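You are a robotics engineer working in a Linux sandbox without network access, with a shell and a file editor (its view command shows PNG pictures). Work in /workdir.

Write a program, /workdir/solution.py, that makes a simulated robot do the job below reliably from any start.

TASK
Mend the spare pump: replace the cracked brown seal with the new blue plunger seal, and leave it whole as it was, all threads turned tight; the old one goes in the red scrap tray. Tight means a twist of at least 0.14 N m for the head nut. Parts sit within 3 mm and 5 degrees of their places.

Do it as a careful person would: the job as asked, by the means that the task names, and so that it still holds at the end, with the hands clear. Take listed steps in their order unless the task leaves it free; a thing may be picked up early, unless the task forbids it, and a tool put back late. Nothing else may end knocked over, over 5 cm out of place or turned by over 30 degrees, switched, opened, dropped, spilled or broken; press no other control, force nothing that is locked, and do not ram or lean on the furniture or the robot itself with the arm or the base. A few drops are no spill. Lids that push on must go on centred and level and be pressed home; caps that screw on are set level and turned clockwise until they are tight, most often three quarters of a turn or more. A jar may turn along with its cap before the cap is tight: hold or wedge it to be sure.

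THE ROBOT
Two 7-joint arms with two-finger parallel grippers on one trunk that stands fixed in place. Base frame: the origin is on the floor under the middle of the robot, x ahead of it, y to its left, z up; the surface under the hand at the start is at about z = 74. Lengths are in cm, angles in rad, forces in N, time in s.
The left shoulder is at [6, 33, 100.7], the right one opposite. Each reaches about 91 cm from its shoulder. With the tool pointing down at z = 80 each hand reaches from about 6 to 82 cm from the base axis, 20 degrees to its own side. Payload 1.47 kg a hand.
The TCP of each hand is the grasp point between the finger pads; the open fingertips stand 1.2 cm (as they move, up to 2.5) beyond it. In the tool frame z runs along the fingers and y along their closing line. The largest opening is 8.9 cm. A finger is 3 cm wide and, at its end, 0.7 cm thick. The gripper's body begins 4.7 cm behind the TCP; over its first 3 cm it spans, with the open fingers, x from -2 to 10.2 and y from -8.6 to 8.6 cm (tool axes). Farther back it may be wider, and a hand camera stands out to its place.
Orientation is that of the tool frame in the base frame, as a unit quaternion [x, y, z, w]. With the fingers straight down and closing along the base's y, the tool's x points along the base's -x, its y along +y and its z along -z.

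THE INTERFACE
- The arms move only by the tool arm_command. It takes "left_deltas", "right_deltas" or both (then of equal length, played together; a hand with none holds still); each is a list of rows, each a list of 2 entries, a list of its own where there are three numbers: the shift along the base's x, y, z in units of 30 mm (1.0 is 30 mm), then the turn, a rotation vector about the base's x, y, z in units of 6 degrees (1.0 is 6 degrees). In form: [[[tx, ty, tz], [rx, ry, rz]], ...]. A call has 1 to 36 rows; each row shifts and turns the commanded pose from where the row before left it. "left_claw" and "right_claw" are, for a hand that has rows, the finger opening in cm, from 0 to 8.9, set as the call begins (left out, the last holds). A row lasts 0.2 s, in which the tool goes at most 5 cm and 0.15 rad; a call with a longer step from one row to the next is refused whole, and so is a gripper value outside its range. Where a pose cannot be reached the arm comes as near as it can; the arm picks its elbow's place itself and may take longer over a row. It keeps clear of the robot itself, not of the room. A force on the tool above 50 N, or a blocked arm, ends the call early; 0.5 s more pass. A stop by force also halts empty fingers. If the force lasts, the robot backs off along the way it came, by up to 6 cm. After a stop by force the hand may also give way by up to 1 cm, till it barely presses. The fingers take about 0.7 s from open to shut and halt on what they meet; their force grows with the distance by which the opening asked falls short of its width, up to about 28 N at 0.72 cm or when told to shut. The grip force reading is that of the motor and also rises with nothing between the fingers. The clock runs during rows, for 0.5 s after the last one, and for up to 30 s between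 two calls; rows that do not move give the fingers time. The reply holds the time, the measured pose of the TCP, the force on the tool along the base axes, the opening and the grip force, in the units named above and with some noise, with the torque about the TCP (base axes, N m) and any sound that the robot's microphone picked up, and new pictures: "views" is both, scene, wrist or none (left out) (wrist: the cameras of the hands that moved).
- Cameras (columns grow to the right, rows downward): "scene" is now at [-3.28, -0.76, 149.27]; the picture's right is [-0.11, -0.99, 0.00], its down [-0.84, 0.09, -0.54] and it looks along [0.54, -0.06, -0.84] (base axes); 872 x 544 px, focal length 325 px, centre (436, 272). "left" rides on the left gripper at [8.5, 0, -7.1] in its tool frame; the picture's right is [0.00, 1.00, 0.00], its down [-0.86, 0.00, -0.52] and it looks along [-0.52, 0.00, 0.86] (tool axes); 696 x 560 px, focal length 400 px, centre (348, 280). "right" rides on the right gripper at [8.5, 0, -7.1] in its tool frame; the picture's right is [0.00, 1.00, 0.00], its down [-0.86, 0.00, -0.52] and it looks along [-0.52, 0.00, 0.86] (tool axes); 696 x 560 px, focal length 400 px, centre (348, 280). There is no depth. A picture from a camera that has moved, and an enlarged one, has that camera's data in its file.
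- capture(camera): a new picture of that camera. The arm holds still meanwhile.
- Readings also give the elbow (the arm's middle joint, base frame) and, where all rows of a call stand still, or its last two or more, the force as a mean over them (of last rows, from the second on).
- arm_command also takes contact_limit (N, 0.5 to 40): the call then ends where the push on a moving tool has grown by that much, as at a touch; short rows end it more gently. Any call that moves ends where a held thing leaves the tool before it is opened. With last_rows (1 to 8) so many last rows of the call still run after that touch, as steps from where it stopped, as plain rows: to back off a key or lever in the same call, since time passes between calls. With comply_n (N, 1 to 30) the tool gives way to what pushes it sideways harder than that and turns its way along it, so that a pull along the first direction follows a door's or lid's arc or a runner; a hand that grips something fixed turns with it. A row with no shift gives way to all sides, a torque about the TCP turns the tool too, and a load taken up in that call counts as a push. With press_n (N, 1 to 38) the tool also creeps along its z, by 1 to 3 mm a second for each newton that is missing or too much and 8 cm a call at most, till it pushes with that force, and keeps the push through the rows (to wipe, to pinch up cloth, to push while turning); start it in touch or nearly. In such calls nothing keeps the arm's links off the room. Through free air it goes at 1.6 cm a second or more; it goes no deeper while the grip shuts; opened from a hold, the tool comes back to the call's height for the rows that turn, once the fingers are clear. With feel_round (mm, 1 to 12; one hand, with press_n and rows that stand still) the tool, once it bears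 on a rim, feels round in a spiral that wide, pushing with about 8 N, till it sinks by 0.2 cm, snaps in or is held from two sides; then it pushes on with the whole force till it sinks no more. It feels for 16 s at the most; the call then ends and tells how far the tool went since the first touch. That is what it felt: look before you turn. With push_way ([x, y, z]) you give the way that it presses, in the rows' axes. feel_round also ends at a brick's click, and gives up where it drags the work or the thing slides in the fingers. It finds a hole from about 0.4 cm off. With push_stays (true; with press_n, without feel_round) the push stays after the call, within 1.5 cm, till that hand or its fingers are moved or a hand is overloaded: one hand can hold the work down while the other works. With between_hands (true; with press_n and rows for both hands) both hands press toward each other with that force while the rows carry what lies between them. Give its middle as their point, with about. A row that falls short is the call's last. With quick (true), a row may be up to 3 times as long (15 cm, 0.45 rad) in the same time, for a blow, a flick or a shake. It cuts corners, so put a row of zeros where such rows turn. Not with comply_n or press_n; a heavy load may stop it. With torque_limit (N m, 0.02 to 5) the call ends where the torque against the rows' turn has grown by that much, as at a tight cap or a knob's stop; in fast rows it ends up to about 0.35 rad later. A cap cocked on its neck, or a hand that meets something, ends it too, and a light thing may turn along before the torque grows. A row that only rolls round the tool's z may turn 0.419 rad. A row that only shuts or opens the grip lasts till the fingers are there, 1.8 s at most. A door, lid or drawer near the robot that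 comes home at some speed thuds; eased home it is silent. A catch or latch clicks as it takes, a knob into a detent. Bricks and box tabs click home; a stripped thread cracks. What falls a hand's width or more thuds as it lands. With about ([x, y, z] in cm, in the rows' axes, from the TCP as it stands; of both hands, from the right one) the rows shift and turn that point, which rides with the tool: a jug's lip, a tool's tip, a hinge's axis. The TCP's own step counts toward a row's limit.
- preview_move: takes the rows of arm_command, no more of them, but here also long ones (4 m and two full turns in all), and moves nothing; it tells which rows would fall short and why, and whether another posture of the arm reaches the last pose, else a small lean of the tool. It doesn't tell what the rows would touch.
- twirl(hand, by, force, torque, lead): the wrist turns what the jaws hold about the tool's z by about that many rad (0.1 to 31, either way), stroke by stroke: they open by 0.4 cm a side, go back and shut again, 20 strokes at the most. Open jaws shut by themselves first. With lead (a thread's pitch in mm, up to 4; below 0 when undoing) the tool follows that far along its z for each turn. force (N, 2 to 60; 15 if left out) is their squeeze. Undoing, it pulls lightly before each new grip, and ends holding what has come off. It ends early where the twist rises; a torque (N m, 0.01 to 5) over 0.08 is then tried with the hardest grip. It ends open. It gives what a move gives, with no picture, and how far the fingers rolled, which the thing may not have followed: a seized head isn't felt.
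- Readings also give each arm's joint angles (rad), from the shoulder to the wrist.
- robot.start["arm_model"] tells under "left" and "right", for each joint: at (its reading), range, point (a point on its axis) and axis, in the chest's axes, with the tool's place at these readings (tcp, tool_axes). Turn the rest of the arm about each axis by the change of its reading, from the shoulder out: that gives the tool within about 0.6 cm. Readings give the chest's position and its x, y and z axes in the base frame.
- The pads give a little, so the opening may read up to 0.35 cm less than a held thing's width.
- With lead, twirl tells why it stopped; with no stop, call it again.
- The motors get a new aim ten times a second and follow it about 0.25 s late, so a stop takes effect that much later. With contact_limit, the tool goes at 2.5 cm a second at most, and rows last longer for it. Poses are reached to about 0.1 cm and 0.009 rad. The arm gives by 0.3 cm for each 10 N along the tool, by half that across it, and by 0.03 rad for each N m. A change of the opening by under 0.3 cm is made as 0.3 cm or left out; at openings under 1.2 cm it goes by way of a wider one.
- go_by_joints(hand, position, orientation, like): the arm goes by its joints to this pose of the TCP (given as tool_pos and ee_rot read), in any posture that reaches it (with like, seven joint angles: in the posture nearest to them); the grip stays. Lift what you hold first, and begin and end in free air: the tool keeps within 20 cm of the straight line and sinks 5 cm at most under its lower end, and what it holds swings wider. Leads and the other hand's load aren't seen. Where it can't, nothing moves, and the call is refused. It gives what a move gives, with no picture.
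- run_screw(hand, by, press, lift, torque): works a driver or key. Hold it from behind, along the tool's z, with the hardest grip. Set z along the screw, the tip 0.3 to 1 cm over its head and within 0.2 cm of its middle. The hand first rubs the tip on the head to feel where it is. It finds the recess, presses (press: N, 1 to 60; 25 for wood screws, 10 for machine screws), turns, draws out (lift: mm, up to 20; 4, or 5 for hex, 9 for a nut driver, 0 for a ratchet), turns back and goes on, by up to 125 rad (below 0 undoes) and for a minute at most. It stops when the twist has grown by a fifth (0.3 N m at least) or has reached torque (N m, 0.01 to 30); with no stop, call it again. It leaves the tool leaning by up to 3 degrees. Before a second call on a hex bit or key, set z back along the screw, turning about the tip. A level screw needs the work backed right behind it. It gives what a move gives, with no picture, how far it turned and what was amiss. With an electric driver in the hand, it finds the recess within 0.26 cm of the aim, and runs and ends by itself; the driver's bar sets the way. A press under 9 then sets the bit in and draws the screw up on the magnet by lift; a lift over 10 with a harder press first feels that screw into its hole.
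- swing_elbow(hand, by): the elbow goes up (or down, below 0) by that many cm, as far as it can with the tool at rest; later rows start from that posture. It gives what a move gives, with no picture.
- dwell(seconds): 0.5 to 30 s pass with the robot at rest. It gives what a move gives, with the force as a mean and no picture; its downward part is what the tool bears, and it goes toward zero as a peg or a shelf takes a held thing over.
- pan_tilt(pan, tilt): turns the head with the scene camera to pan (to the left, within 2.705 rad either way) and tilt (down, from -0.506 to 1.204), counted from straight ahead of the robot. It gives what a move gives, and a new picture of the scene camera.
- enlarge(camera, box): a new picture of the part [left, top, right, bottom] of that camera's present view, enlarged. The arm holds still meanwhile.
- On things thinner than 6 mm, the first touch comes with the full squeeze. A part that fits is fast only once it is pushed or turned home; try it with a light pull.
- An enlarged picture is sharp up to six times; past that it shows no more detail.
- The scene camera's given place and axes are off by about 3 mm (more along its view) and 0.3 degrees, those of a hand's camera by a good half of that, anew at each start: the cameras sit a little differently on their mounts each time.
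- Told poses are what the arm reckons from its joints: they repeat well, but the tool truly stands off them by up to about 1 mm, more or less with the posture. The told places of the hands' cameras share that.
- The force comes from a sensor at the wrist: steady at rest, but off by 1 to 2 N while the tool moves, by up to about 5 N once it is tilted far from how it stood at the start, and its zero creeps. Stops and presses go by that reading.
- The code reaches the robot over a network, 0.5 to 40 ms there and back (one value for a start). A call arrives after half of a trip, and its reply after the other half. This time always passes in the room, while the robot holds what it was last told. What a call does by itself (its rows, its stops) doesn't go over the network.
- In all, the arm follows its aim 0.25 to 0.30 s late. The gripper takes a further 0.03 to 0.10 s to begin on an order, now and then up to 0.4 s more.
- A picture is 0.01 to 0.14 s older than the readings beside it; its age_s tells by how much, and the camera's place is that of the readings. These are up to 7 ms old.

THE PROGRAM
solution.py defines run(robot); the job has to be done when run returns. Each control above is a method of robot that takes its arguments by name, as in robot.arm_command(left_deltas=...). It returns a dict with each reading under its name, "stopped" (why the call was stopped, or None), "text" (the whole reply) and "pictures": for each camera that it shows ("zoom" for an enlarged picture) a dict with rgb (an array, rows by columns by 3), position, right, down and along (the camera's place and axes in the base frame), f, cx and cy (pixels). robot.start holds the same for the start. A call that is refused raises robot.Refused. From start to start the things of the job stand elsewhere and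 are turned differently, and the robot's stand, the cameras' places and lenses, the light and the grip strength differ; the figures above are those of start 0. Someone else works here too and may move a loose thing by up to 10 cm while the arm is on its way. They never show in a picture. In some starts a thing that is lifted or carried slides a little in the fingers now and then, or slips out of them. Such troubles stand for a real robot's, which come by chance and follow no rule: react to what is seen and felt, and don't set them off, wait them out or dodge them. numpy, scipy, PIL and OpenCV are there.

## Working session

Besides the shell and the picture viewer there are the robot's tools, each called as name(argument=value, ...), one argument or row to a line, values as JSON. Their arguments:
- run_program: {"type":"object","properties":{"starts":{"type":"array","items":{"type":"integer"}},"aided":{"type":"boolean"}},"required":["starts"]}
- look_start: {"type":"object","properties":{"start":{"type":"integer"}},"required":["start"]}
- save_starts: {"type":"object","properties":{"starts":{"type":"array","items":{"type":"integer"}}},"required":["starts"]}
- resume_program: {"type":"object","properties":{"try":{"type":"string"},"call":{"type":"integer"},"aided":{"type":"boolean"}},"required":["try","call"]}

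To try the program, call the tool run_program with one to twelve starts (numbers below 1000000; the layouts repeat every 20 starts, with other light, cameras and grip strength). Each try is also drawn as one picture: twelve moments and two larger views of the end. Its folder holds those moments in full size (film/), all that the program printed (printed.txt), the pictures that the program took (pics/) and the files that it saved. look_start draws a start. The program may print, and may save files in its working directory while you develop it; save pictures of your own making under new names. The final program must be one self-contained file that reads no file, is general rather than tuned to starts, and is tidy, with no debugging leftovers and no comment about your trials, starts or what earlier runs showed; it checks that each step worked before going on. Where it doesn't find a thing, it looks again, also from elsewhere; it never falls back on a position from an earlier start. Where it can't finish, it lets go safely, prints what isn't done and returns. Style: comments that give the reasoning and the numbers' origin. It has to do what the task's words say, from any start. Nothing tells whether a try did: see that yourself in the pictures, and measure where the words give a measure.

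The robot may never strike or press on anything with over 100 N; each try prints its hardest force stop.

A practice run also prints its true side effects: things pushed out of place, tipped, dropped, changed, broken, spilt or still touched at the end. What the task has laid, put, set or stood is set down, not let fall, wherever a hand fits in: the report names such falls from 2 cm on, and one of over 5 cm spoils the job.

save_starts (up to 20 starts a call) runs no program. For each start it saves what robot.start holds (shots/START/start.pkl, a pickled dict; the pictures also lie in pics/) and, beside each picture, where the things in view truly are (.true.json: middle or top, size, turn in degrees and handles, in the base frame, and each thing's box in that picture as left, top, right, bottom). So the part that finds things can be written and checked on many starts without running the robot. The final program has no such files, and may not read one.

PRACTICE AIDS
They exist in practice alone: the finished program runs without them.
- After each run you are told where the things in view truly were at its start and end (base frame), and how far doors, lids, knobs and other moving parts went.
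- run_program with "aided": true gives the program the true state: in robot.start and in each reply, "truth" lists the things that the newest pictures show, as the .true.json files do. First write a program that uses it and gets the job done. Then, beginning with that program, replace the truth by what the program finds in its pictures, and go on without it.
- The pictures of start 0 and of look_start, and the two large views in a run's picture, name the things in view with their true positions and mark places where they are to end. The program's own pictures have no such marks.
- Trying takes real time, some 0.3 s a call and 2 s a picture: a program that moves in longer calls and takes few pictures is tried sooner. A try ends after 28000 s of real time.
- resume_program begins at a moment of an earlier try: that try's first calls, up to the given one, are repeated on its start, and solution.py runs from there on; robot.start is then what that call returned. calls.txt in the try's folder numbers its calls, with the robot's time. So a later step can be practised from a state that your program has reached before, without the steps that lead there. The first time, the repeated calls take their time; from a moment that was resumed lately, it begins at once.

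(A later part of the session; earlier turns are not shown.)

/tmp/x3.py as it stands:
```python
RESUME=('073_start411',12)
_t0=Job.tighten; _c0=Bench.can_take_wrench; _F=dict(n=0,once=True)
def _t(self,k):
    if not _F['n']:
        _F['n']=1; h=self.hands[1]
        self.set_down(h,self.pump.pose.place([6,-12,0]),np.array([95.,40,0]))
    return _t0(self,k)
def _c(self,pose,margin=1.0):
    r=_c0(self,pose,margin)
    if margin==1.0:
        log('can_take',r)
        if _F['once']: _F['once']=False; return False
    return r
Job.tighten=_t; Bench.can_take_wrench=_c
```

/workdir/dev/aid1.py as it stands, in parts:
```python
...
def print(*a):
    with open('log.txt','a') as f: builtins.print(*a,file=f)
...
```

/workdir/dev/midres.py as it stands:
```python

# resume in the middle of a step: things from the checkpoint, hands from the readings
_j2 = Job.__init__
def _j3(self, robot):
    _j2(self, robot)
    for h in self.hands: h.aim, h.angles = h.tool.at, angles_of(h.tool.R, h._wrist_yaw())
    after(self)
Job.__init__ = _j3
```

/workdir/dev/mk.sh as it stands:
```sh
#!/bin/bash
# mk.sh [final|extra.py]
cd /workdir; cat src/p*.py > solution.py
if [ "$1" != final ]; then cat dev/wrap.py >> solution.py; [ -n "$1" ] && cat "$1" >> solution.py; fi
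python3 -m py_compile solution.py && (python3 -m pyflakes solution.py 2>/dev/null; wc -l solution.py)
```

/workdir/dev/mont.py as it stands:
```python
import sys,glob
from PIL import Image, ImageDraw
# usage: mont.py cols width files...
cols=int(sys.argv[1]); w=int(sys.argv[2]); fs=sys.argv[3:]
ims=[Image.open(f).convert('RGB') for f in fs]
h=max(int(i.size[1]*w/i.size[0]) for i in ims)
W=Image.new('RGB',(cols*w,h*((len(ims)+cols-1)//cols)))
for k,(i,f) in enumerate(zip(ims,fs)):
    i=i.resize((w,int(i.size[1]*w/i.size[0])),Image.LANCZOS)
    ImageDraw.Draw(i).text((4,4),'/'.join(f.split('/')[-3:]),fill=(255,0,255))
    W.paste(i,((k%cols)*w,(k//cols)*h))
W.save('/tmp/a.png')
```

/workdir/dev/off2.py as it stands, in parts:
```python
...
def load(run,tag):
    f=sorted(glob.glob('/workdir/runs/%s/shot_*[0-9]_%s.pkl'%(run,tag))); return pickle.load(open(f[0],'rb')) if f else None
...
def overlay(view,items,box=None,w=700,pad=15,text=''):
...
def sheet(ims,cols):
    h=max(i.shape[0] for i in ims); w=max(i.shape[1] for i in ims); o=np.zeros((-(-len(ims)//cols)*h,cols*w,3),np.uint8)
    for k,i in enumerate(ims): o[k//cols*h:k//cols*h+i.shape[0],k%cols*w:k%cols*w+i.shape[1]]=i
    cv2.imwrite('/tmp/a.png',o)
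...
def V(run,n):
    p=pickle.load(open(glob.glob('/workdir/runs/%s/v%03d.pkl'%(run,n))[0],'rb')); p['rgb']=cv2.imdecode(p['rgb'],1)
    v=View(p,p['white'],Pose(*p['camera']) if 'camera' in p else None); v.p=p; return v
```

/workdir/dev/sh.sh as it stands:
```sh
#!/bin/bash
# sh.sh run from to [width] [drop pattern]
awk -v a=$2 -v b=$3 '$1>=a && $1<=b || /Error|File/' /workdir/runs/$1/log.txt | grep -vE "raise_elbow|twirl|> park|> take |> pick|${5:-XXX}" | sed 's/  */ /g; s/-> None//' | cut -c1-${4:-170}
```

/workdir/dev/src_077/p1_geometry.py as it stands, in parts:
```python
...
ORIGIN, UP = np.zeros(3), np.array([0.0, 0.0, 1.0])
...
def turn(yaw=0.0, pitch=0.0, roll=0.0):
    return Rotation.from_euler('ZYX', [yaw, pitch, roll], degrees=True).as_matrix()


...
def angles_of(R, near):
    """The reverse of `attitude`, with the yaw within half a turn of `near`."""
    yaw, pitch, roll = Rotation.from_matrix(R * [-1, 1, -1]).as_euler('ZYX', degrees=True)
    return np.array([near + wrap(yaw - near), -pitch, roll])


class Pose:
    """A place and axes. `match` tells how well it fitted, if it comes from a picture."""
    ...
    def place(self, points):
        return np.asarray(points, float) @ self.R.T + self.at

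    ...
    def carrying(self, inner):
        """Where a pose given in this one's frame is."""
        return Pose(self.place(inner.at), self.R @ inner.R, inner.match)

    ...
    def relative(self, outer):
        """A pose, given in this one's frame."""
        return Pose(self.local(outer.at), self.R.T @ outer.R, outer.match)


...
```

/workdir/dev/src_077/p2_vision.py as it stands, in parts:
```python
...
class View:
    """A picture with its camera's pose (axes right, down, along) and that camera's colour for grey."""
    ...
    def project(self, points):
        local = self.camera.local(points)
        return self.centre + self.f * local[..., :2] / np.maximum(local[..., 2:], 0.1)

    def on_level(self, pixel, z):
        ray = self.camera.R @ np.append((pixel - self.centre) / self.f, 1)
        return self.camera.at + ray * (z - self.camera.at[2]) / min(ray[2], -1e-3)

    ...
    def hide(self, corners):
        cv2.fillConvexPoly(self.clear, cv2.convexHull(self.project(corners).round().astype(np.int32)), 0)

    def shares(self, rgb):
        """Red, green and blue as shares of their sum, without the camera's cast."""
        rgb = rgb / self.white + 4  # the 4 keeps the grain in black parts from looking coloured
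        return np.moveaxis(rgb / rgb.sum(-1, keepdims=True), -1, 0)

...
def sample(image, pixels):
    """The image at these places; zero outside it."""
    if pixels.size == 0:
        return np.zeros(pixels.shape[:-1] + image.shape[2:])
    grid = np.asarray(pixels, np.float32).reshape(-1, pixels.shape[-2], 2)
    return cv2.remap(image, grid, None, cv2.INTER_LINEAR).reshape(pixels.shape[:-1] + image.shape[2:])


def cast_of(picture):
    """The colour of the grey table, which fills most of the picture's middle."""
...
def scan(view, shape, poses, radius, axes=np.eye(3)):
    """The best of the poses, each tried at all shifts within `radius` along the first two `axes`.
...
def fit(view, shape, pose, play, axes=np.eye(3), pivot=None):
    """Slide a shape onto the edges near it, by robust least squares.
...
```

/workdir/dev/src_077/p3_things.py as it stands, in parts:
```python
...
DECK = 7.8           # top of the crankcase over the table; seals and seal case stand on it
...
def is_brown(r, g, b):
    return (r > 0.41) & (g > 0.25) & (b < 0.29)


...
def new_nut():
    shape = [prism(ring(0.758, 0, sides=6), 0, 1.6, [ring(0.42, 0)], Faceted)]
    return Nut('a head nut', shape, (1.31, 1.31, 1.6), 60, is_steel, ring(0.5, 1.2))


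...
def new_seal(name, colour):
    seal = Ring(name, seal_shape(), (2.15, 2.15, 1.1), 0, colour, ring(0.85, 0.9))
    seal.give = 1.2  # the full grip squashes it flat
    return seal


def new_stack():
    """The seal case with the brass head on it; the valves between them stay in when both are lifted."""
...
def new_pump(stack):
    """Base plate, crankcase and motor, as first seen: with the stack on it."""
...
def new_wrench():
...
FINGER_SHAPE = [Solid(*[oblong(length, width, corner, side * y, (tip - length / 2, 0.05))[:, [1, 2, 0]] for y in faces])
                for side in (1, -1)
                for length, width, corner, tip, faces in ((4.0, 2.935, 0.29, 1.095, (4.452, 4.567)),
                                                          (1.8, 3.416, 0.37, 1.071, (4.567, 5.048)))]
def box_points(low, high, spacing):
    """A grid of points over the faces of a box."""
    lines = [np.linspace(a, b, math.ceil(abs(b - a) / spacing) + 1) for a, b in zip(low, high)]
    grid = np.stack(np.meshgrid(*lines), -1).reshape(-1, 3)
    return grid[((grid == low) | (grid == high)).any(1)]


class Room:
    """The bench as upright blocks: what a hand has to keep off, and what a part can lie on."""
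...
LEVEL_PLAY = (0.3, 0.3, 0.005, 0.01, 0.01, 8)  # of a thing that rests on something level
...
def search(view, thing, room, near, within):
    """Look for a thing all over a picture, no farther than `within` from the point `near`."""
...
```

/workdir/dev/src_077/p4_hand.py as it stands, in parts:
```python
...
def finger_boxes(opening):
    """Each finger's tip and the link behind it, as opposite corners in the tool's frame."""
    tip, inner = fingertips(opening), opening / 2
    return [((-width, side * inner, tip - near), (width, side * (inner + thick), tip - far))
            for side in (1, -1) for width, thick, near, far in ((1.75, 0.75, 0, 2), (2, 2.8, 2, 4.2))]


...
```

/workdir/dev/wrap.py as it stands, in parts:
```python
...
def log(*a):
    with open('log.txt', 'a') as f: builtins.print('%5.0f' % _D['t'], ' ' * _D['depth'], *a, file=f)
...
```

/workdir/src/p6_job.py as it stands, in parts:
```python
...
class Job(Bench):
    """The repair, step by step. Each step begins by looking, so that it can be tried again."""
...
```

View /workdir/runs/077_start607/film.png

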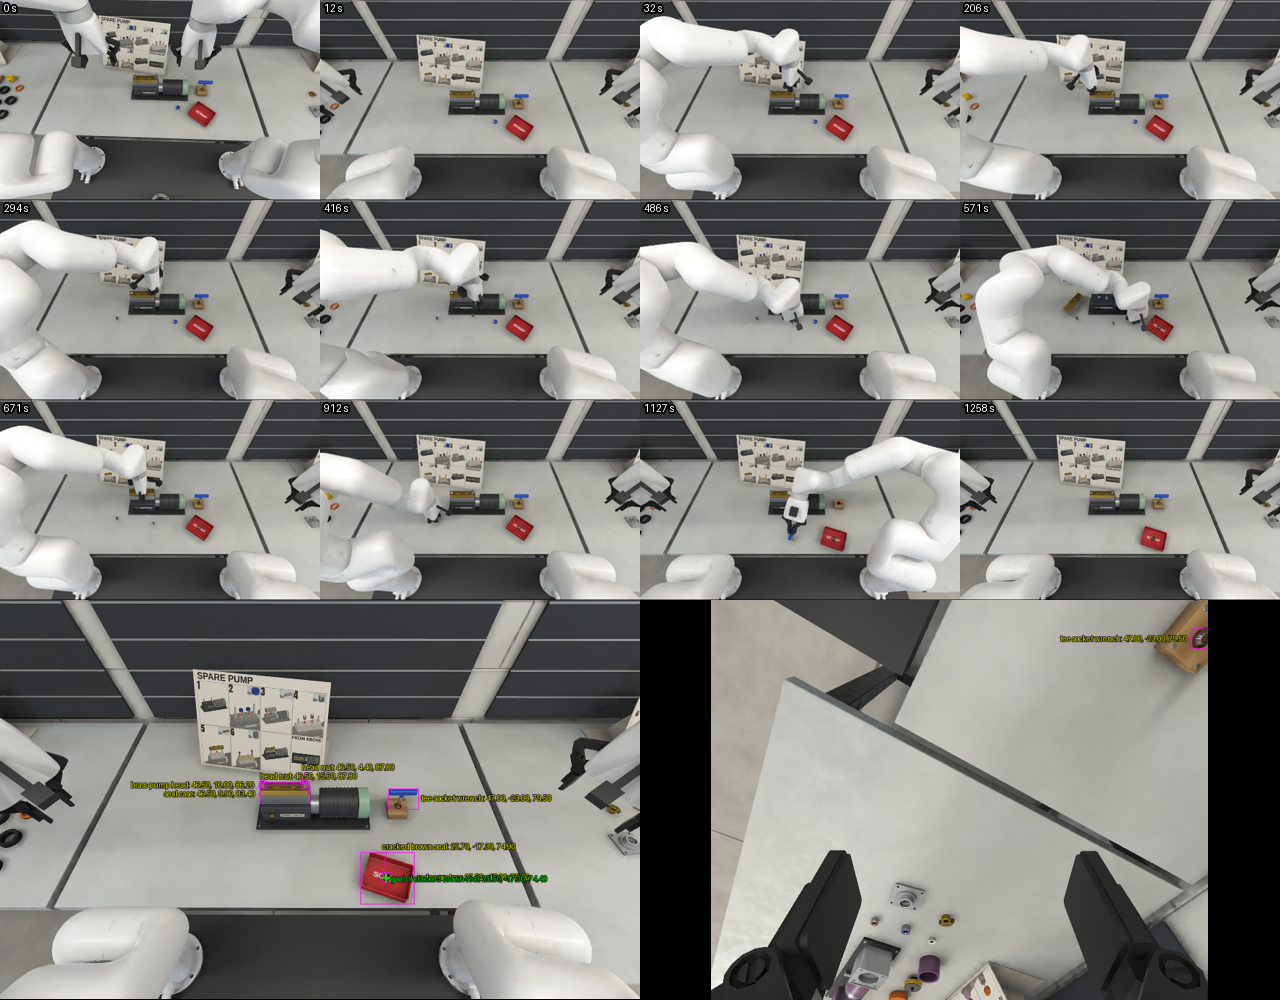

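```bash
cd /workdir && python3 dev/mont.py 3 420 runs/077_start603/pics/{110,116}_zoom.png runs/077_start603/pics/089_left.png runs/077_start607/pics/{405,418,433}_right.png; awk '$2>1080 && $2<1135' runs/077_start607/calls.txt | tr '\n' ';' | cut -c1-1200
```

```text
363 1081.6 s arm_command;364 1082.5 s swing_elbow;365 1082.7 s preview_move;366 1084.8 s arm_command;367 1085.8 s dwell;368 1085.9 s enlarge;369 1086.3 s preview_move;370 1090.0 s arm_command;371 1091.2 s arm_command;372 1091.4 s preview_move;373 1095.6 s arm_command;374 1096.6 s dwell;375 1096.7 s capture;376 1099.0 s arm_command;377 1099.2 s preview_move;378 1102.9 s arm_command;379 1104.1 s arm_command;380 1104.1 s preview_move;381 1106.7 s arm_command;382 1107.9 s arm_command;383 1107.9 s preview_move;384 1110.1 s arm_command;385 1110.2 s preview_move;386 1115.2 s arm_command;387 1116.2 s dwell;388 1116.3 s capture;389 1118.5 s arm_command;390 1118.5 s preview_move;391 1122.3 s arm_command;392 1123.5 s arm_command;393 1123.5 s preview_move;394 1127.2 s arm_command;395 1128.2 s arm_command;396 1128.2 s preview_move;397 1129.8 s arm_command;398 1131.0 s arm_command;399 1131.2 s preview_move;400 1134.3 s arm_command;
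```

View /tmp/a.png

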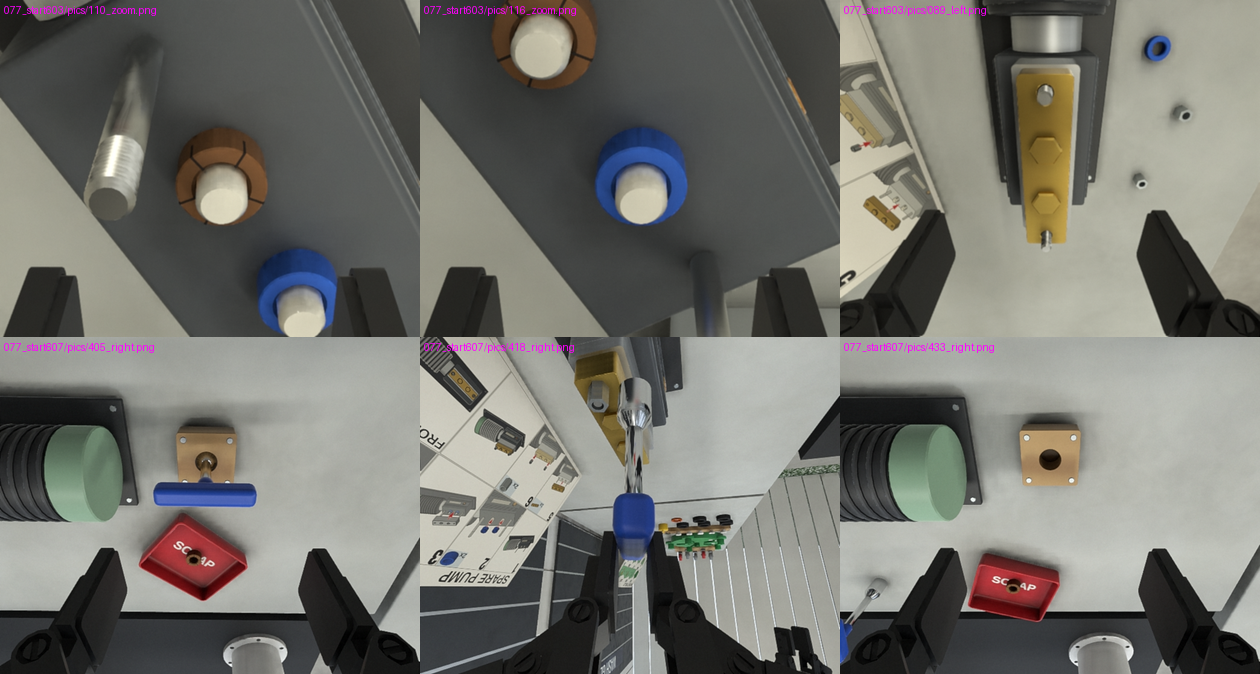

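```bash
cd /workdir && echo "VERBOSE=1" > /tmp/x4.py && dev/mk.sh /tmp/x4.py
```

```text
1934 solution.py
```

run_program(
  starts=[603,606,607],
)

```text
start 603: the program ran to its end; ended at 1199 s after 480 calls; force stops 0; side effects: none; picture: runs/078_start603/film.png
truly, at the start (base frame, cm): blue plunger seal middle [50.8, 8.1, 74.5], turned 165.0 degrees; seal case middle [61.5, 15.0, 83.4], turned -90.0 degrees; brass pump head middle [61.5, 15.0, 86.2], turned -90.0 degrees; head nut middle [61.5, 20.6, 87.8], turned -90.0 degrees; head nut middle [61.5, 9.4, 87.8], turned -90.0 degrees; red scrap tray top [46.0, -21.0, 74.4], turned -90.0 degrees; tee socket wrench middle [62.0, -18.0, 79.5], turned -90.0 degrees; red scrap tray middle [46.0, -21.0, 75.3], turned -90.0 degrees
truly, at the end (base frame, cm): seal case middle [61.5, 15.0, 83.4], turned -90.0 degrees; brass pump head middle [61.5, 15.0, 86.2], turned -90.0 degrees; head nut middle [61.5, 20.6, 87.8], turned -111.0 degrees; head nut middle [61.5, 9.4, 87.8], turned -112.0 degrees; cracked brown seal middle [46.1, -21.0, 74.9], turned -81.0 degrees; red scrap tray top [46.0, -21.1, 74.4], turned -90.0 degrees
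The pump is mended.

start 606: the program ran to its end; ended at 1087 s after 353 calls; force stops 0; side effects: none; picture: runs/078_start606/film.png
truly, at the start (base frame, cm): blue plunger seal middle [40.1, -15.2, 74.5], turned 161.0 degrees; seal case middle [51.5, 5.0, 83.4], turned -90.0 degrees; brass pump head middle [51.5, 5.0, 86.2], turned -90.0 degrees; head nut middle [51.5, 10.6, 87.8], turned -90.0 degrees; head nut middle [51.5, -0.6, 87.8], turned -90.0 degrees; red scrap tray top [36.0, -31.0, 74.4], turned -90.0 degrees; tee socket wrench middle [52.0, -28.0, 79.5], turned -90.0 degrees; red scrap tray middle [36.0, -31.0, 75.3], turned -90.0 degrees
truly, at the end (base frame, cm): seal case middle [51.5, 5.0, 83.4], turned -90.0 degrees; brass pump head middle [51.5, 5.0, 86.2], turned -90.0 degrees; head nut middle [51.5, 10.6, 87.8], turned -113.0 degrees; head nut middle [51.5, -0.6, 87.8], turned -169.0 degrees; cracked brown seal middle [36.0, -31.2, 74.9], turned -117.0 degrees; red scrap tray top [36.0, -31.0, 74.4], turned -90.0 degrees; red scrap tray middle [36.0, -31.0, 75.3], turned -90.0 degrees; tee socket wrench middle [52.0, -28.1, 79.5], turned -90.0 degrees
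The pump is mended.

start 607: the program ran to its end; ended at 1040 s after 336 calls; force stops 0; side effects: none; picture: runs/078_start607/film.png
truly, at the start (base frame, cm): blue plunger seal middle [35.7, -8.6, 74.5], turned -90.0 degrees; seal case middle [46.5, 10.0, 83.4], turned -90.0 degrees; brass pump head middle [46.5, 10.0, 86.2], turned -90.0 degrees; head nut middle [46.5, 15.6, 87.8], turned -90.0 degrees; head nut middle [46.5, 4.4, 87.8], turned -90.0 degrees; red scrap tray top [31.8, -21.3, 74.4], turned -129.0 degrees; tee socket wrench middle [47.0, -23.0, 79.5], turned -90.0 degrees; red scrap tray middle [31.8, -21.3, 75.3], turned -129.0 degrees
truly, at the end (base frame, cm): seal case middle [46.5, 10.0, 83.4], turned -90.0 degrees; brass pump head middle [46.5, 10.0, 86.2], turned -90.0 degrees; head nut middle [46.5, 15.6, 87.8], turned -109.0 degrees; head nut middle [46.5, 4.4, 87.8], turned -171.0 degrees; cracked brown seal middle [31.9, -21.2, 74.9], turned -89.0 degrees; red scrap tray top [31.8, -21.3, 74.4], turned -129.0 degrees; tee socket wrench middle [47.0, -23.1, 79.5], turned -90.0 degrees; red scrap tray middle [31.8, -21.3, 75.3], turned -129.0 degrees
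The pump is mended.
```

```bash
cd /workdir; sed -n 25,45p dev/off2.py | cut -c1-220; cat > /tmp/t3.py <<'E'
exec(open('/workdir/dev/off2.py').read())
import re
from PIL import Image
def P(run,name):
    d=json.load(open('/workdir/runs/%s/pics/%s.json'%(run,name))); d['rgb']=np.array(Image.open('/workdir/runs/%s/pics/%s.png'%(run,name)).convert('RGB')); return d
d=P('077_start603','110_zoom'); print({k:v for k,v in d.items() if k!='rgb'})
E
python3 /tmp/t3.py; grep -h "seal_on.*brown" runs/078_start603/log.txt | head; grep -hE "stack_on_pump|calibrate" runs/078_start603/log.txt | head -3
```

```text
def start(s):
    st=pickle.load(open(f'/workdir/shots/{s}/start.pkl','rb')); T=[]
    for f in sorted(glob.glob(f'/workdir/shots/{s}/pics/*.true.json')):
        j=json.load(open(f)); T+=j if isinstance(j,list) else j['things']
    return st,T
def V(run,n):
    p=pickle.load(open(glob.glob('/workdir/runs/%s/v%03d.pkl'%(run,n))[0],'rb')); p['rgb']=cv2.imdecode(p['rgb'],1)
    v=View(p,p['white'],Pose(*p['camera']) if 'camera' in p else None); v.p=p; return v
{'position': [57.26, 4.98, 97.92], 'right': [-0.866, 0.5, 0.0006], 'down': [0.427, 0.7389, 0.5213], 'along': [0.2602, 0.4517, -0.8533], 'f': 1197.9, 'cx': 363.0, 'cy': 320.4, 'age_s': 0.044}
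  452   seal_on v11 brown 2.10 -> P[61.43 12.88 81.8 ] y-89.2 t0.0 m0.58 
  457   seal_on v12 brown 2.10 -> P[61.43 12.85 81.8 ] y-91.9 t0.0 m0.58 
   13   calibrate -> True 
   22   calibrate -> True 
   26   stack_on_pump -> P[61.47 14.94 81.79] y-90.0 t0.0 m0.80 
```

```bash
cd /workdir && cat > /tmp/t3.py <<'E'
exec(open('/workdir/dev/off2.py').read())
import re
from PIL import Image
def P(run,name):
    d=json.load(open('/workdir/runs/%s/pics/%s.json'%(run,name))); d['rgb']=np.array(Image.open('/workdir/runs/%s/pics/%s.png'%(run,name)).convert('RGB')); return d
if __name__=='__main__':
  white=cast_of(P('077_start603','015_left')); print(white)
  seal=new_seal('b',is_brown)
  for n in ('110','124','139','153','168'):
    v=View(P('077_start603',n+'_zoom'),white); p=scan(v,seal.shape,[Pose([61.5,12.9,81.8])],.5)
    rgb=sample(v.smooth,v.project(p.place(seal.skin))); print(n,p.at,round(p.match,2),np.mean(is_brown(*v.shares(rgb))),np.median(v.shares(rgb),1).round(3))
  R=[]
  for f in sorted(glob.glob('/workdir/runs/0[47][0-9]_start*/log.txt')):
    run=f.split('/')[-2]
    m=re.search(r'seal_on v(\d+) brown \S+ -> P\[\s*(\S+)\s+(\S+)\s+(\S+?)\s*\]',open(f).read())
    if not m or not glob.glob('/workdir/runs/%s/v%03d.pkl'%(run,int(m[1]))): continue
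    v=V(run,int(m[1])); p=scan(v,seal.shape,[Pose([float(m[k]) for k in (2,3,4)])],.25)
    rgb=sample(v.smooth,v.project(p.place(seal.skin))); R.append([p.match,np.mean(is_brown(*v.shares(rgb))),*np.median(v.shares(rgb),1)])
  R=np.array(R); print(len(R)); np.set_printoptions(precision=3); print(np.percentile(R,[0,5,25,50,75,100],axis=0))
E
python3 /tmp/t3.py
```

```text
[1.03 1.03 0.94]
110 [61.7  12.86 81.8 ] 0.43 0.6875 [0.46 0.32 0.22]
124 [61.72 12.83 81.8 ] 0.43 0.71875 [0.46 0.32 0.22]
139 [61.75 12.83 81.8 ] 0.42 0.71875 [0.46 0.32 0.23]
153 [61.72 12.86 81.8 ] 0.42 0.71875 [0.46 0.32 0.22]
168 [61.75 12.86 81.8 ] 0.42 0.71875 [0.46 0.32 0.22]
72
[[0.403 0.688 0.449 0.319 0.219]
 [0.416 0.688 0.451 0.319 0.221]
 [0.429 0.688 0.454 0.32  0.224]
 [0.447 0.703 0.455 0.32  0.226]
 [0.459 0.719 0.457 0.321 0.227]
 [0.506 0.719 0.462 0.323 0.232]]
```

```bash
cd /workdir && cat > /tmp/t4.py <<'E'
__name__='x'; exec(open('/tmp/t3.py').read())
run='077_start603'
white=cast_of(P(run,'015_left')); st=new_stack()
# calibration, with the tool derived from the good run's first left view
g=V('078_start603',2); print([h[:2] for h in g.p['hands']][0], g.p['position'], P(run,'015_left')['position'])
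tool=Pose(*g.p['hands'][0][1:3])
for name,pic in (('good',g.p),('bad',P(run,'015_left'))):
    view=View(pic); eye,axes=view.camera.at,view.camera.R
    t=Pose(tool.at+np.array(pic['position'])-g.p['position'],tool.R)
    guesses=[Pose(t.at+d*axes[:,2],t.R) for d in np.arange(-.6,.61,.15)]
    rough=scan(view,FINGER_SHAPE,guesses,.6,axes); seen=fit(view,FINGER_SHAPE,rough,(.5,.5,.5,.17,.17,.17),axes,eye)
    print(name,seen.relative(view.camera).at,round(seen.match,2))
g=V('078_start603',3); print(g.camera.at,g.p['position'])
off=g.camera.at-g.p['position']
pic=P(run,'020_left'); print(pic['position']); v=View(pic,white); v.camera.at+=off
ims=[]
for c in ([61.5,15],[61.5,14.5],[61.5,13.6],[62,14]):
    rough=scan(v,st.shape,[Pose([*c,81.8],turn(-90+y)) for y in (-2,-1,0,1,2)],1.5); p=fit(v,st.shape,rough,LEVEL_PLAY); print(c,rough.at,round(rough.match,2),p.at,round(p.yaw,1),round(p.match,2))
s=View(P(run,'003_scene')); s.white=cast_of(P(run,'003_scene')); pump=new_pump(st); pp=search(s,pump,Room([],pump),np.array([50,0,74.]),50); print('scene',pp.at,pp.yaw,pp.match)
rough=scan(v,st.shape,[pp.carrying(Pose(UP*DECK,turn(y))) for y in (-2,-1,0,1,2)],1.5); p=fit(v,st.shape,rough,LEVEL_PLAY); print(rough.at,rough.match,p.at,p.yaw,p.match)
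E
python3 /tmp/t4.py
```

```text
('left', array([ 24.98,  45.  , 110.  ])) [ 53.76 -16.7   95.13] [53.84, 26.26, 95.19]
good [ 39.31 -55.93  15.38] 0.0
bad [ 38.78 -55.62  15.38] 0.0
[53.77 26.22 95.16] [53.77 26.22 95.16]
[61.87, 6.26, 100.99]
[61.5, 15] [61.75 15.   81.8 ] 0.61 [61.73 14.96 81.81] -90.3 0.7
[61.5, 14.5] [61.74 14.99 81.8 ] 0.61 [61.73 14.96 81.81] -90.3 0.71
[61.5, 13.6] [61.74 15.02 81.8 ] 0.59 [61.73 14.96 81.81] -90.3 0.7
[62, 14] [61.76 15.02 81.8 ] 0.61 [61.73 14.96 81.81] -90.3 0.71
scene [61.7  14.72 74.  ] -90.08942882640153 0.6728971962616822
[61.77 14.97 81.8 ] 0.5805403042244862 [61.73 14.96 81.81] -90.27596380284989 0.7063789868667918
```

```bash
cd /workdir && cat > /tmp/t4.py <<'E'
__name__='x'; exec(open('/tmp/t3.py').read())
run='077_start603'
g=V('078_start603',3); tool=Pose(*g.p['hands'][0][1:3]); ims=[]
for name,pic in (('good',g.p),('bad',P(run,'015_left'))):
    view=View(pic); eye,axes=view.camera.at,view.camera.R
    t=Pose(tool.at+np.array(pic['position'])-g.p['position'],tool.R)
    guesses=[Pose(t.at+d*axes[:,2],t.R) for d in np.arange(-.6,.61,.15)]
    rough=scan(view,FINGER_SHAPE,guesses,.6,axes); seen=fit(view,FINGER_SHAPE,rough,(.5,.5,.5,.17,.17,.17),axes,eye)
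    print(name,seen.relative(view.camera).at,round(rough.match,2),round(seen.match,2), 'told',t.relative(view.camera).at)
    ims.append(overlay(view,[(FINGER_SHAPE,seen)],box=[0,280,696,560],w=640))
sheet(ims,2)
g=V('078_start603',4); print(g.camera.at,g.p['position'])
E
python3 /tmp/t4.py
```

```text
good [ 8.46  0.18 -6.91] 0.52 0.58 told [ 8.51 -0.08 -7.14]
bad [ 8.45  0.15 -6.94] 0.52 0.58 told [ 8.51 -0.08 -7.14]
[ 8.46  0.18 -6.91] [53.77 26.22 95.16]
```

View /tmp/a.png

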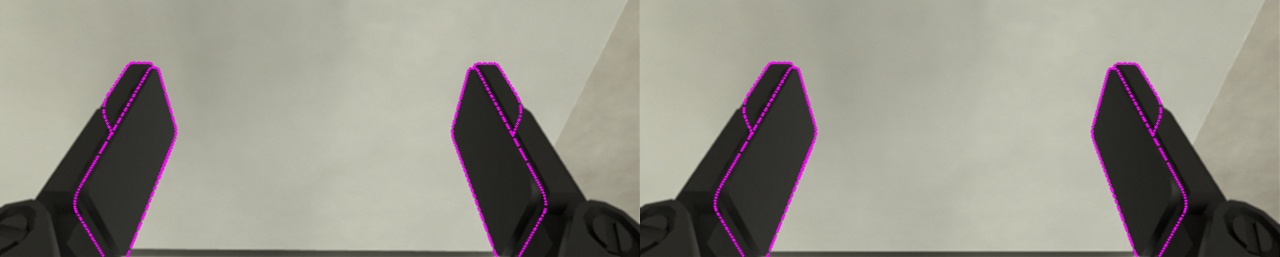

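```bash
cd /workdir && cat > /tmp/lib5.py <<'E'
__name__='x'; exec(open('/tmp/t3.py').read())
def mount(run,calname,goodrun,side):
    # told mount from a logged run of the same start; calibration from this run's own picture
    k=0 if side=='left' else 1
    g=V(goodrun,3 if side=='left' else 1); tool=Pose(*g.p['hands'][k][1:3]); told=tool.relative(View(g.p).camera)
    pic=P(run,calname); view=View(pic); t=view.camera.carrying(told.relative(Pose(ORIGIN))); eye,axes=view.camera.at,view.camera.R
    rough=scan(view,FINGER_SHAPE,[Pose(t.at+d*axes[:,2],t.R) for d in np.arange(-.6,.61,.15)],.6,axes)
    seen=fit(view,FINGER_SHAPE,rough,(.5,.5,.5,.17,.17,.17),axes,eye); cal=seen.relative(view.camera); white=cast_of(pic)
    def get(name):
        pic=P(run,name); t=View(pic).camera.carrying(told.relative(Pose(ORIGIN))); v=View(pic,white,t.carrying(cal)); v.tool=t; return v
    return get
E
cat > /tmp/t4.py <<'E'
exec(open('/tmp/lib5.py').read())
run='077_start603'; get=mount(run,'015_left','078_start603','left'); st=new_stack()
s=View(P(run,'003_scene')); s.white=cast_of(P(run,'003_scene')); pump=new_pump(st); pp=search(s,pump,Room([],pump),np.array([50,0,74.]),50)
v=get('020_left')
for box in finger_boxes(8.9): v.hide(v.tool.place(box_points(*box,spacing=9)))
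rng=np.random.default_rng(0); out=[]
for k in range(14):
    q=Pose(pp.at+np.append(rng.normal(0,.05,2),0)*(k>0),pp.R@turn(rng.normal(0,.2)*(k>0)))
    rough=scan(v,st.shape,[q.carrying(Pose(UP*DECK,turn(y))) for y in (-2,-1,0,1,2)],1.5); p=fit(v,st.shape,rough,LEVEL_PLAY); print(rough.at,round(rough.yaw,1),round(rough.match,2),p.at,round(p.yaw,1),round(p.match,2))
for n in ('026_zoom','031_zoom','110_zoom','089_left'):
    v=get(n); print(n,v.tool.at, v.on_level(np.array([348,280.]),87 if n<'1' else 81.8))
E
python3 /tmp/t4.py
```

```text
[61.46 14.96 81.8 ] -90.1 0.59 [61.5  14.95 81.79] -90.0 0.79
[61.47 14.94 81.8 ] -90.0 0.6 [61.5  14.95 81.79] -90.0 0.79
[61.53 14.95 81.8 ] -90.2 0.59 [61.5  14.95 81.79] -90.0 0.79
[61.46 14.93 81.8 ] -90.1 0.6 [61.5  14.95 81.79] -90.0 0.79
[61.53 14.95 81.8 ] -90.3 0.6 [61.5  14.95 81.79] -90.0 0.79
[61.49 14.94 81.8 ] -90.2 0.6 [61.5  14.95 81.79] -90.0 0.79
[61.48 14.96 81.8 ] -90.1 0.6 [61.5  14.95 81.79] -90.0 0.79
[61.47 14.99 81.8 ] -90.0 0.61 [61.5  14.95 81.79] -90.0 0.79
[61.51 14.97 81.8 ] -90.2 0.61 [61.5  14.95 81.79] -90.0 0.79
[61.48 14.94 81.8 ] -90.0 0.6 [61.5  14.95 81.79] -90.0 0.79
[61.47 14.95 81.8 ] -90.1 0.6 [61.5  14.95 81.79] -90.0 0.79
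[61.49 14.97 81.8 ] -90.0 0.61 [61.5  14.95 81.79] -90.0 0.79
[61.49 14.96 81.8 ] -89.9 0.61 [61.5  14.95 81.79] -90.0 0.79
[61.48 14.96 81.8 ] -89.8 0.6 [61.5  14.95 81.79] -90.0 0.79
026_zoom [61.48  8.93 93.05] [61.81  9.49 87.  ]
031_zoom [61.51 20.13 93.04] [61.8  20.69 87.  ]
110_zoom [61.46 12.41 90.81] [61.73 12.8  81.8 ]
089_left [61.39 14.5  93.8 ] [61.19 14.33 87.  ]
```

```bash
cd /workdir && cat > /tmp/t4.py <<'E'
exec(open('/tmp/lib5.py').read())
run='077_start603'; get=mount(run,'015_left','078_start603','left'); st=new_stack()
for n in ('020_left','034_zoom','063_zoom'): print(n,get(n).tool.at, P(run,n)['age_s'])
v=get('020_left')
for box in finger_boxes(8.9): v.hide(v.tool.place(box_points(*box,spacing=9)))
for y in np.arange(14.2,15.4,.1):
    r=scan(v,st.shape,[Pose([61.5,y,81.8],turn(-90))],.08); p=fit(v,st.shape,r,LEVEL_PLAY); print(round(y,1),round(r.match,2),p.at,round(p.match,2))
sheet([overlay(v,[(st.shape,Pose([61.5,y,81.8],turn(-90)))],w=420) for y in (14.95,14.52)],2)
E
python3 /tmp/t4.py; sed -n 12,26p runs/077_start603/calls.txt | tr '\n' ';'
```

```text
020_left [61.75 14.74 93.82] 0.043
034_zoom [61.48 20.56 93.02] 0.042
063_zoom [61.39  9.23 92.98] 0.042
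14.2 0.49 [61.5  14.29 81.79] 0.7
14.3 0.52 [61.5  14.36 81.79] 0.7
14.4 0.52 [61.5  14.48 81.79] 0.7
14.5 0.54 [61.5  14.56 81.79] 0.72
14.6 0.54 [61.5  14.64 81.79] 0.73
14.7 0.56 [61.5  14.64 81.79] 0.73
14.8 0.6 [61.5  14.95 81.79] 0.79
14.9 0.59 [61.5  14.95 81.79] 0.79
15.0 0.6 [61.5  14.95 81.79] 0.79
15.1 0.6 [61.5  14.95 81.79] 0.79
15.2 0.56 [61.5  15.01 81.79] 0.8
15.3 0.55 [61.5  15.18 81.79] 0.72
15.4 0.54 [61.5  15.33 81.79] 0.73
12 23.1 s dwell;13 23.2 s capture;14 23.8 s preview_move;15 26.4 s arm_command;16 27.4 s dwell;17 27.5 s capture;18 29.0 s arm_command;19 29.1 s preview_move;20 30.9 s arm_command;21 31.9 s dwell;22 32.0 s enlarge;23 32.4 s preview_move;24 34.2 s arm_command;25 35.3 s dwell;26 35.3 s enlarge;
```

```bash
cd /workdir; cp /tmp/t3.py dev/t3.py; sed 's#/tmp/t3.py#/workdir/dev/t3.py#' /tmp/lib5.py > dev/lib5.py; cat > /tmp/t6.py <<'E'
exec(open('/workdir/dev/lib5.py').read())
run='077_start606'; get=mount(run,'008_right','078_start606','right'); nut=new_nut(); ims=[]
for n,y in (('310',-.6),('341',10.6),('396',10.6),('461',10.6),('521',10.6),('582',10.6)):
    v=get(n+'_right'); sc=[scan(v,nut.shape,[Pose([51.5,y,87],turn(a))],.6) for a in range(0,60,6)]
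    b=max(sc,key=lambda p:p.match); p=fit(v,nut.shape,b,LEVEL_PLAY)
    print(n,v.tool.at,angles_of(v.tool.R,70).round(1),[round(float(s.match),2) for s in sc],p.at,round(p.yaw,1),round(p.match,2))
    if n in('310','341','396'): ims.append(overlay(v,[(nut.shape,p)],box=[200,0,480,360],w=300,text=n))
sheet(ims,3)
E
python3 /tmp/t6.py; awk '$1>=284 && $1<=372 {printf "%s %s %s;",$1,$2,substr($4,1,4)}' runs/077_start606/calls.txt | cut -c1-1500
```

```text
310 [ 48.71  -2.37 100.87] [78.  40.2  0.1] [0.33, 0.37, 0.48, 0.53, 0.49, 0.4, 0.34, 0.3, 0.3, 0.31] [51.72 -0.9  87.  ] 18.7 0.97
341 [ 48.72   8.96 100.86] [74.5 40.   0.6] [0.3, 0.39, 0.47, 0.5, 0.39, 0.32, 0.29, 0.27, 0.28, 0.29] [51.82 10.42 87.  ] 14.4 0.96
396 [ 48.37  10.17 100.8 ] [55.5 39.8  0.1] [0.48, 0.39, 0.34, 0.33, 0.28, 0.25, 0.28, 0.32, 0.42, 0.48] [51.72 10.07 87.  ] -2.7 0.94
461 [ 48.44  10.28 100.85] [55.9 40.2 -0.2] [0.49, 0.4, 0.35, 0.34, 0.3, 0.27, 0.28, 0.31, 0.41, 0.48] [51.75 10.05 87.  ] -2.7 0.93
521 [ 48.4   10.13 100.76] [55.6 40.1 -0.3] [0.5, 0.42, 0.36, 0.31, 0.28, 0.27, 0.28, 0.29, 0.41, 0.48] [51.76 10.04 87.  ] -2.6 0.94
582 [ 48.46  10.26 100.76] [55.3 40.1  0.3] [0.48, 0.4, 0.36, 0.33, 0.29, 0.26, 0.28, 0.3, 0.41, 0.48] [51.76 10.06 87.  ] -2.4 0.94
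284 1000.8 arm_;285 1001.8 arm_;286 1002.9 dwel;287 1002.9 prev;288 1005.5 arm_;289 1006.9 arm_;290 1008.1 arm_;291 1008.1 prev;292 1010.0 arm_;293 1011.4 arm_;294 1012.6 arm_;295 1012.7 prev;296 1014.5 arm_;297 1015.9 arm_;298 1017.1 arm_;299 1017.1 prev;300 1020.9 arm_;301 1022.1 arm_;302 1023.3 arm_;303 1024.5 arm_;304 1025.7 arm_;305 1027.0 arm_;306 1028.2 arm_;307 1029.3 arm_;308 1029.4 prev;309 1031.4 arm_;310 1031.6 prev;311 1033.4 arm_;312 1034.4 dwel;313 1034.5 capt;314 1035.4 prev;315 1036.8 arm_;316 1037.8 arm_;317 1038.8 dwel;318 1038.9 prev;319 1043.4 arm_;320 1044.6 arm_;321 1045.8 arm_;322 1047.0 arm_;323 1048.2 arm_;324 1049.4 arm_;325 1050.6 arm_;326 1051.8 arm_;327 1053.0 arm_;328 1053.1 prev;329 1054.7 arm_;330 1055.2 prev;331 1056.4 arm_;332 1056.5 prev;333 1060.7 arm_;334 1061.8 arm_;335 1061.9 prev;336 1064.5 arm_;337 1065.5 arm_;338 1065.6 prev;339 1067.2 arm_;340 1068.4 arm_;341 1068.6 prev;342 1073.2 arm_;343 1074.2 dwel;344 1074.2 capt;345 1075.7 prev;346 1080.1 arm_;347 1081.5 arm_;348 1081.7 prev;349 1085.5 arm_;350 1086.5 dwel;351 1086.6 capt;352 1089.9 prev;353 1093.7 arm_;354 1094.9 arm_;355 1095.1 prev;356 1101.1 arm_;357 1102.3 arm_;358 1102.3 prev;359 1104.9 arm_;360 1106.1 arm_;361 1106.2 prev;362 1108.4 arm_;363 1108.6 prev;364 1112.8 arm_;365 1113.8 dwel;366 1113.8 capt;367 1114.9 prev;368 1116.3 arm_;369 1117.3 arm_;370 1118.3 dwel;371 1118.3 prev;372 1121.0 arm_;
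```

View /tmp/a.png

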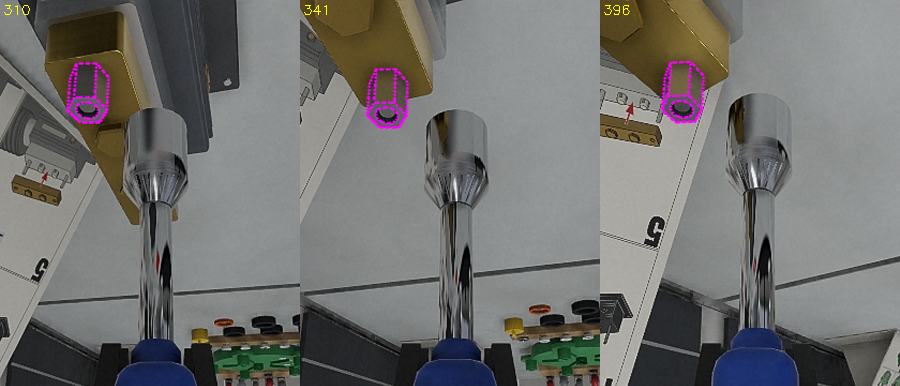

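```bash
cd /workdir && cat dev/midres.py > /tmp/x3.py; cat >> /tmp/x3.py <<'E'
RESUME=('078_start606',12,13)
def after(j):
    j.hands[1].load=None; j.wrench.lost=False
    j.wrench.pose=Pose([36.3,23,74],turn(162)); j.nuts[0].pose=Pose(j.nuts[0].pose.at,turn(-4.5))
_i5=Job.insist
def _i6(self,step,*a):
    try: step(*a)
    except Trouble as t: log('ended',t)
Job.insist=_i6
E
dev/mk.sh /tmp/x3.py
```

```text
1950 solution.py
```

resume_program(
  try="077_start606",
  call=340,
)

```text
start 606: the program ran to its end; ended at 1160 s after 61 calls; force stops 0; side effects: none; picture: runs/079_start606/film.png
truly, at the start (base frame, cm): blue plunger seal middle [40.1, -15.2, 74.5], turned 161.0 degrees; seal case middle [51.5, 5.0, 83.4], turned -90.0 degrees; brass pump head middle [51.5, 5.0, 86.2], turned -90.0 degrees; head nut middle [51.5, 10.6, 87.8], turned -90.0 degrees; head nut middle [51.5, -0.6, 87.8], turned -90.0 degrees; red scrap tray top [36.0, -31.0, 74.4], turned -90.0 degrees; tee socket wrench middle [52.0, -28.0, 79.5], turned -90.0 degrees; red scrap tray middle [36.0, -31.0, 75.3], turned -90.0 degrees
truly, at the end (base frame, cm): seal case middle [51.5, 5.0, 83.4], turned -90.0 degrees; brass pump head middle [51.5, 5.0, 86.2], turned -90.0 degrees; head nut middle [51.5, 10.6, 87.8], turned -122.0 degrees; head nut middle [51.5, -0.6, 87.8], turned -174.0 degrees; cracked brown seal middle [36.1, -31.0, 74.9], turned -117.0 degrees; red scrap tray top [36.0, -31.0, 74.4], turned -90.0 degrees; tee socket wrench middle [36.5, 23.1, 79.1], turned -19.0 degrees; red scrap tray middle [36.0, -31.0, 75.3], turned -90.0 degrees
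The pump is mended.
```

```bash
cd /workdir && dev/sh.sh 079_start606 1085 1200 150 | head -32
```

```text
 1086 see v3 wrench 60 -> True P[36.1 22.91 74. ] y161.3 t0.0 m0.54
 1104 . R to [36.7 22.7 84.2] is [36.68 22.75 84.2 ] [161.3 40. -0. ] F [ 1.5 -0.6 -0.6] tw 0.01 
 1105 shut_on R wrench [36.1 22.91 83.43] 1.60  hold P[6.08 0. 8.22] y180.0 t40.0 m0.54 open 1.59
 1107 . R to [36.7 22.71 87.95] is [36.7 22.74 87.95] [161.3 40. -0. ] F [ 1.5 -0.4 -1.3] tw 0.02 
 1107 > dock R nut -4.50 60 0 1.60
 1113 measure_wrench R v4  hold P[6.44 0.07 8.43] y179.6 t40.7 m0.70 open 1.59
 1115 > ease_down R P[51.45 10.05 87. ] y57.4 t0.0 m0.00 1.60 0.05
 1116 . R to [51.14 9.52 99.99] is [ 51.21 9.52 100.02] [57.3 40.7 -0.3] F [ 1.5 -0.1 -2.2] tw 0.13 
 1120 . R to [51.15 9.52 97.32] is [51.18 9.55 98.81] [57.4 40.7 -0.4] F [ 1.4 0.2 -0.8] tw 0.10 TOUCH
 1123 . R to [51.13 9.52 97.34] is [51.1 9.54 98.82] [57.4 40.8 -0.4] F [ 1.5 0.2 -0.3] tw 0.11 TOUCH
 1127 . R to [51.1 9.51 97.34] is [51.1 9.52 98.82] [57.4 40.8 -0.5] F [ 1.4 -0.1 -0.5] tw 0.13 TOUCH
 1131 . R to [51.07 9.5 97.34] is [51.1 9.5 98.82] [57.4 40.8 -0.4] F [ 1.3 0.2 -0.6] tw 0.11 TOUCH
 1134 . R to [51.05 9.48 97.34] is [51.02 9.46 98.82] [57.4 40.8 -0.5] F [ 1.5 -0.1 -0.5] tw 0.13 TOUCH
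 1138 . R to [51.02 9.45 97.34] is [51.01 9.44 98.82] [57.4 40.9 -0.5] F [ 1.5 -0.1 -0.7] tw 0.14 TOUCH
 1141 !! ease_down Trouble('the tee wrench does not go down into its place')
 1141 ended the tee wrench does not go down into its place
 1141 > set_down R [36.48 22.88 74. ] [161.09 40.7 0. ]
 1152 . R to [37.08 22.73 84. ] is [37.11 22.76 84.23] [161.1 40.7 -0.1] F [ 1.2 0. -0.4] tw 0.06 TOUCH
 1160 END cpu 6
```

```bash
cd /workdir; cp /tmp/x3.py dev/x606.py; cat > /tmp/t7.py <<'E'
exec(open('/workdir/dev/off2.py').read())
import re
v=V('079_start606',4); w=new_wrench(); nut=new_nut(); h=v.p['hands'][1]; tool=Pose(h[1],h[2])
print('tool',tool.at,angles_of(tool.R,70),'cam',v.camera.at,'told',v.p['position'],'axes diff deg',np.degrees(Rotation.from_matrix(View(v.p).camera.R@v.camera.R.T).as_rotvec()))
taken=tool.carrying(Pose(*h[4]))
sheet([overlay(v,[(w.shape,taken),(nut.shape,Pose([51.5,10.6,87],turn(-2)))],box=[230,40,450,420],w=330,text='as taken / true nut')],1)
rows=[]
for f in sorted(glob.glob('/workdir/runs/0[47][0-9]_start*/log.txt')):
    t=open(f).read(); run=f.split('/')[-2]
    m=re.search(r'stack_on_pump -> P\[\s*(\S+)\s+(\S+)',t)
    if not m: continue
    px,py=round((float(m[1])-1.5)/5)*5+1.5,round(float(m[2])/5)*5
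    for m in re.finditer(r'ease_down R P\[\s*(\S+)\s+(\S+)\s+87\.\s*\] y(\S+).*\n((?:.* \. R to.*\n)*)',t):
        x,y,yaw=map(float,m.groups()[:3]); ty=py+5.6*np.sign(y-py)
        L=[l for l in m[4].split('\n') if 'TOUCH' in l]
        if not L: continue
        g=lambda l:np.array(re.search(r'to \[(.*?)\]',l)[1].split(),float)
        first=g(m[4].split('\n')[0]); rows.append([x-px,y-ty,yaw,len(L)-1,*(g(L[-1])-first)[:2]])
R=np.array(rows); print(len(R)); print(np.percentile(R,[0,5,25,50,75,95,100],axis=0))
print('corr est err vs needed shift',np.corrcoef(R[:,0],R[:,4])[0,1],np.corrcoef(R[:,1],R[:,5])[0,1]); print('spread of final goal - truth',(R[:,:2]+R[:,4:]).std(0),(R[:,:2]+R[:,4:]).mean(0),'of shift',R[:,4:].std(0))
E
python3 /tmp/t7.py
```

```text
tool [ 48.09  10.26 100.86] [55.84 40.13  0.05] cam [ 41.8    1.08 100.67] told [ 42.06   1.12 100.88] axes diff deg [-0.04  0.16  0.04]
126
[[  -0.22   -0.35 -105.9     0.     -0.09   -0.1 ]
 [  -0.15   -0.24   73.33    0.     -0.03   -0.04]
 [  -0.07   -0.12   75.6     0.     -0.01   -0.01]
 [  -0.02   -0.08   76.7     0.      0.      0.  ]
 [   0.01   -0.03   77.67    1.      0.      0.01]
 [   0.07    0.05   80.12    5.      0.03    0.05]
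 [   0.12    0.15   86.1    11.      0.09    0.11]]
corr est err vs needed shift -0.12569126483052037 -0.27671635819936113
spread of final goal - truth [0.07 0.08] [-0.03 -0.08] of shift [0.02 0.03]
```

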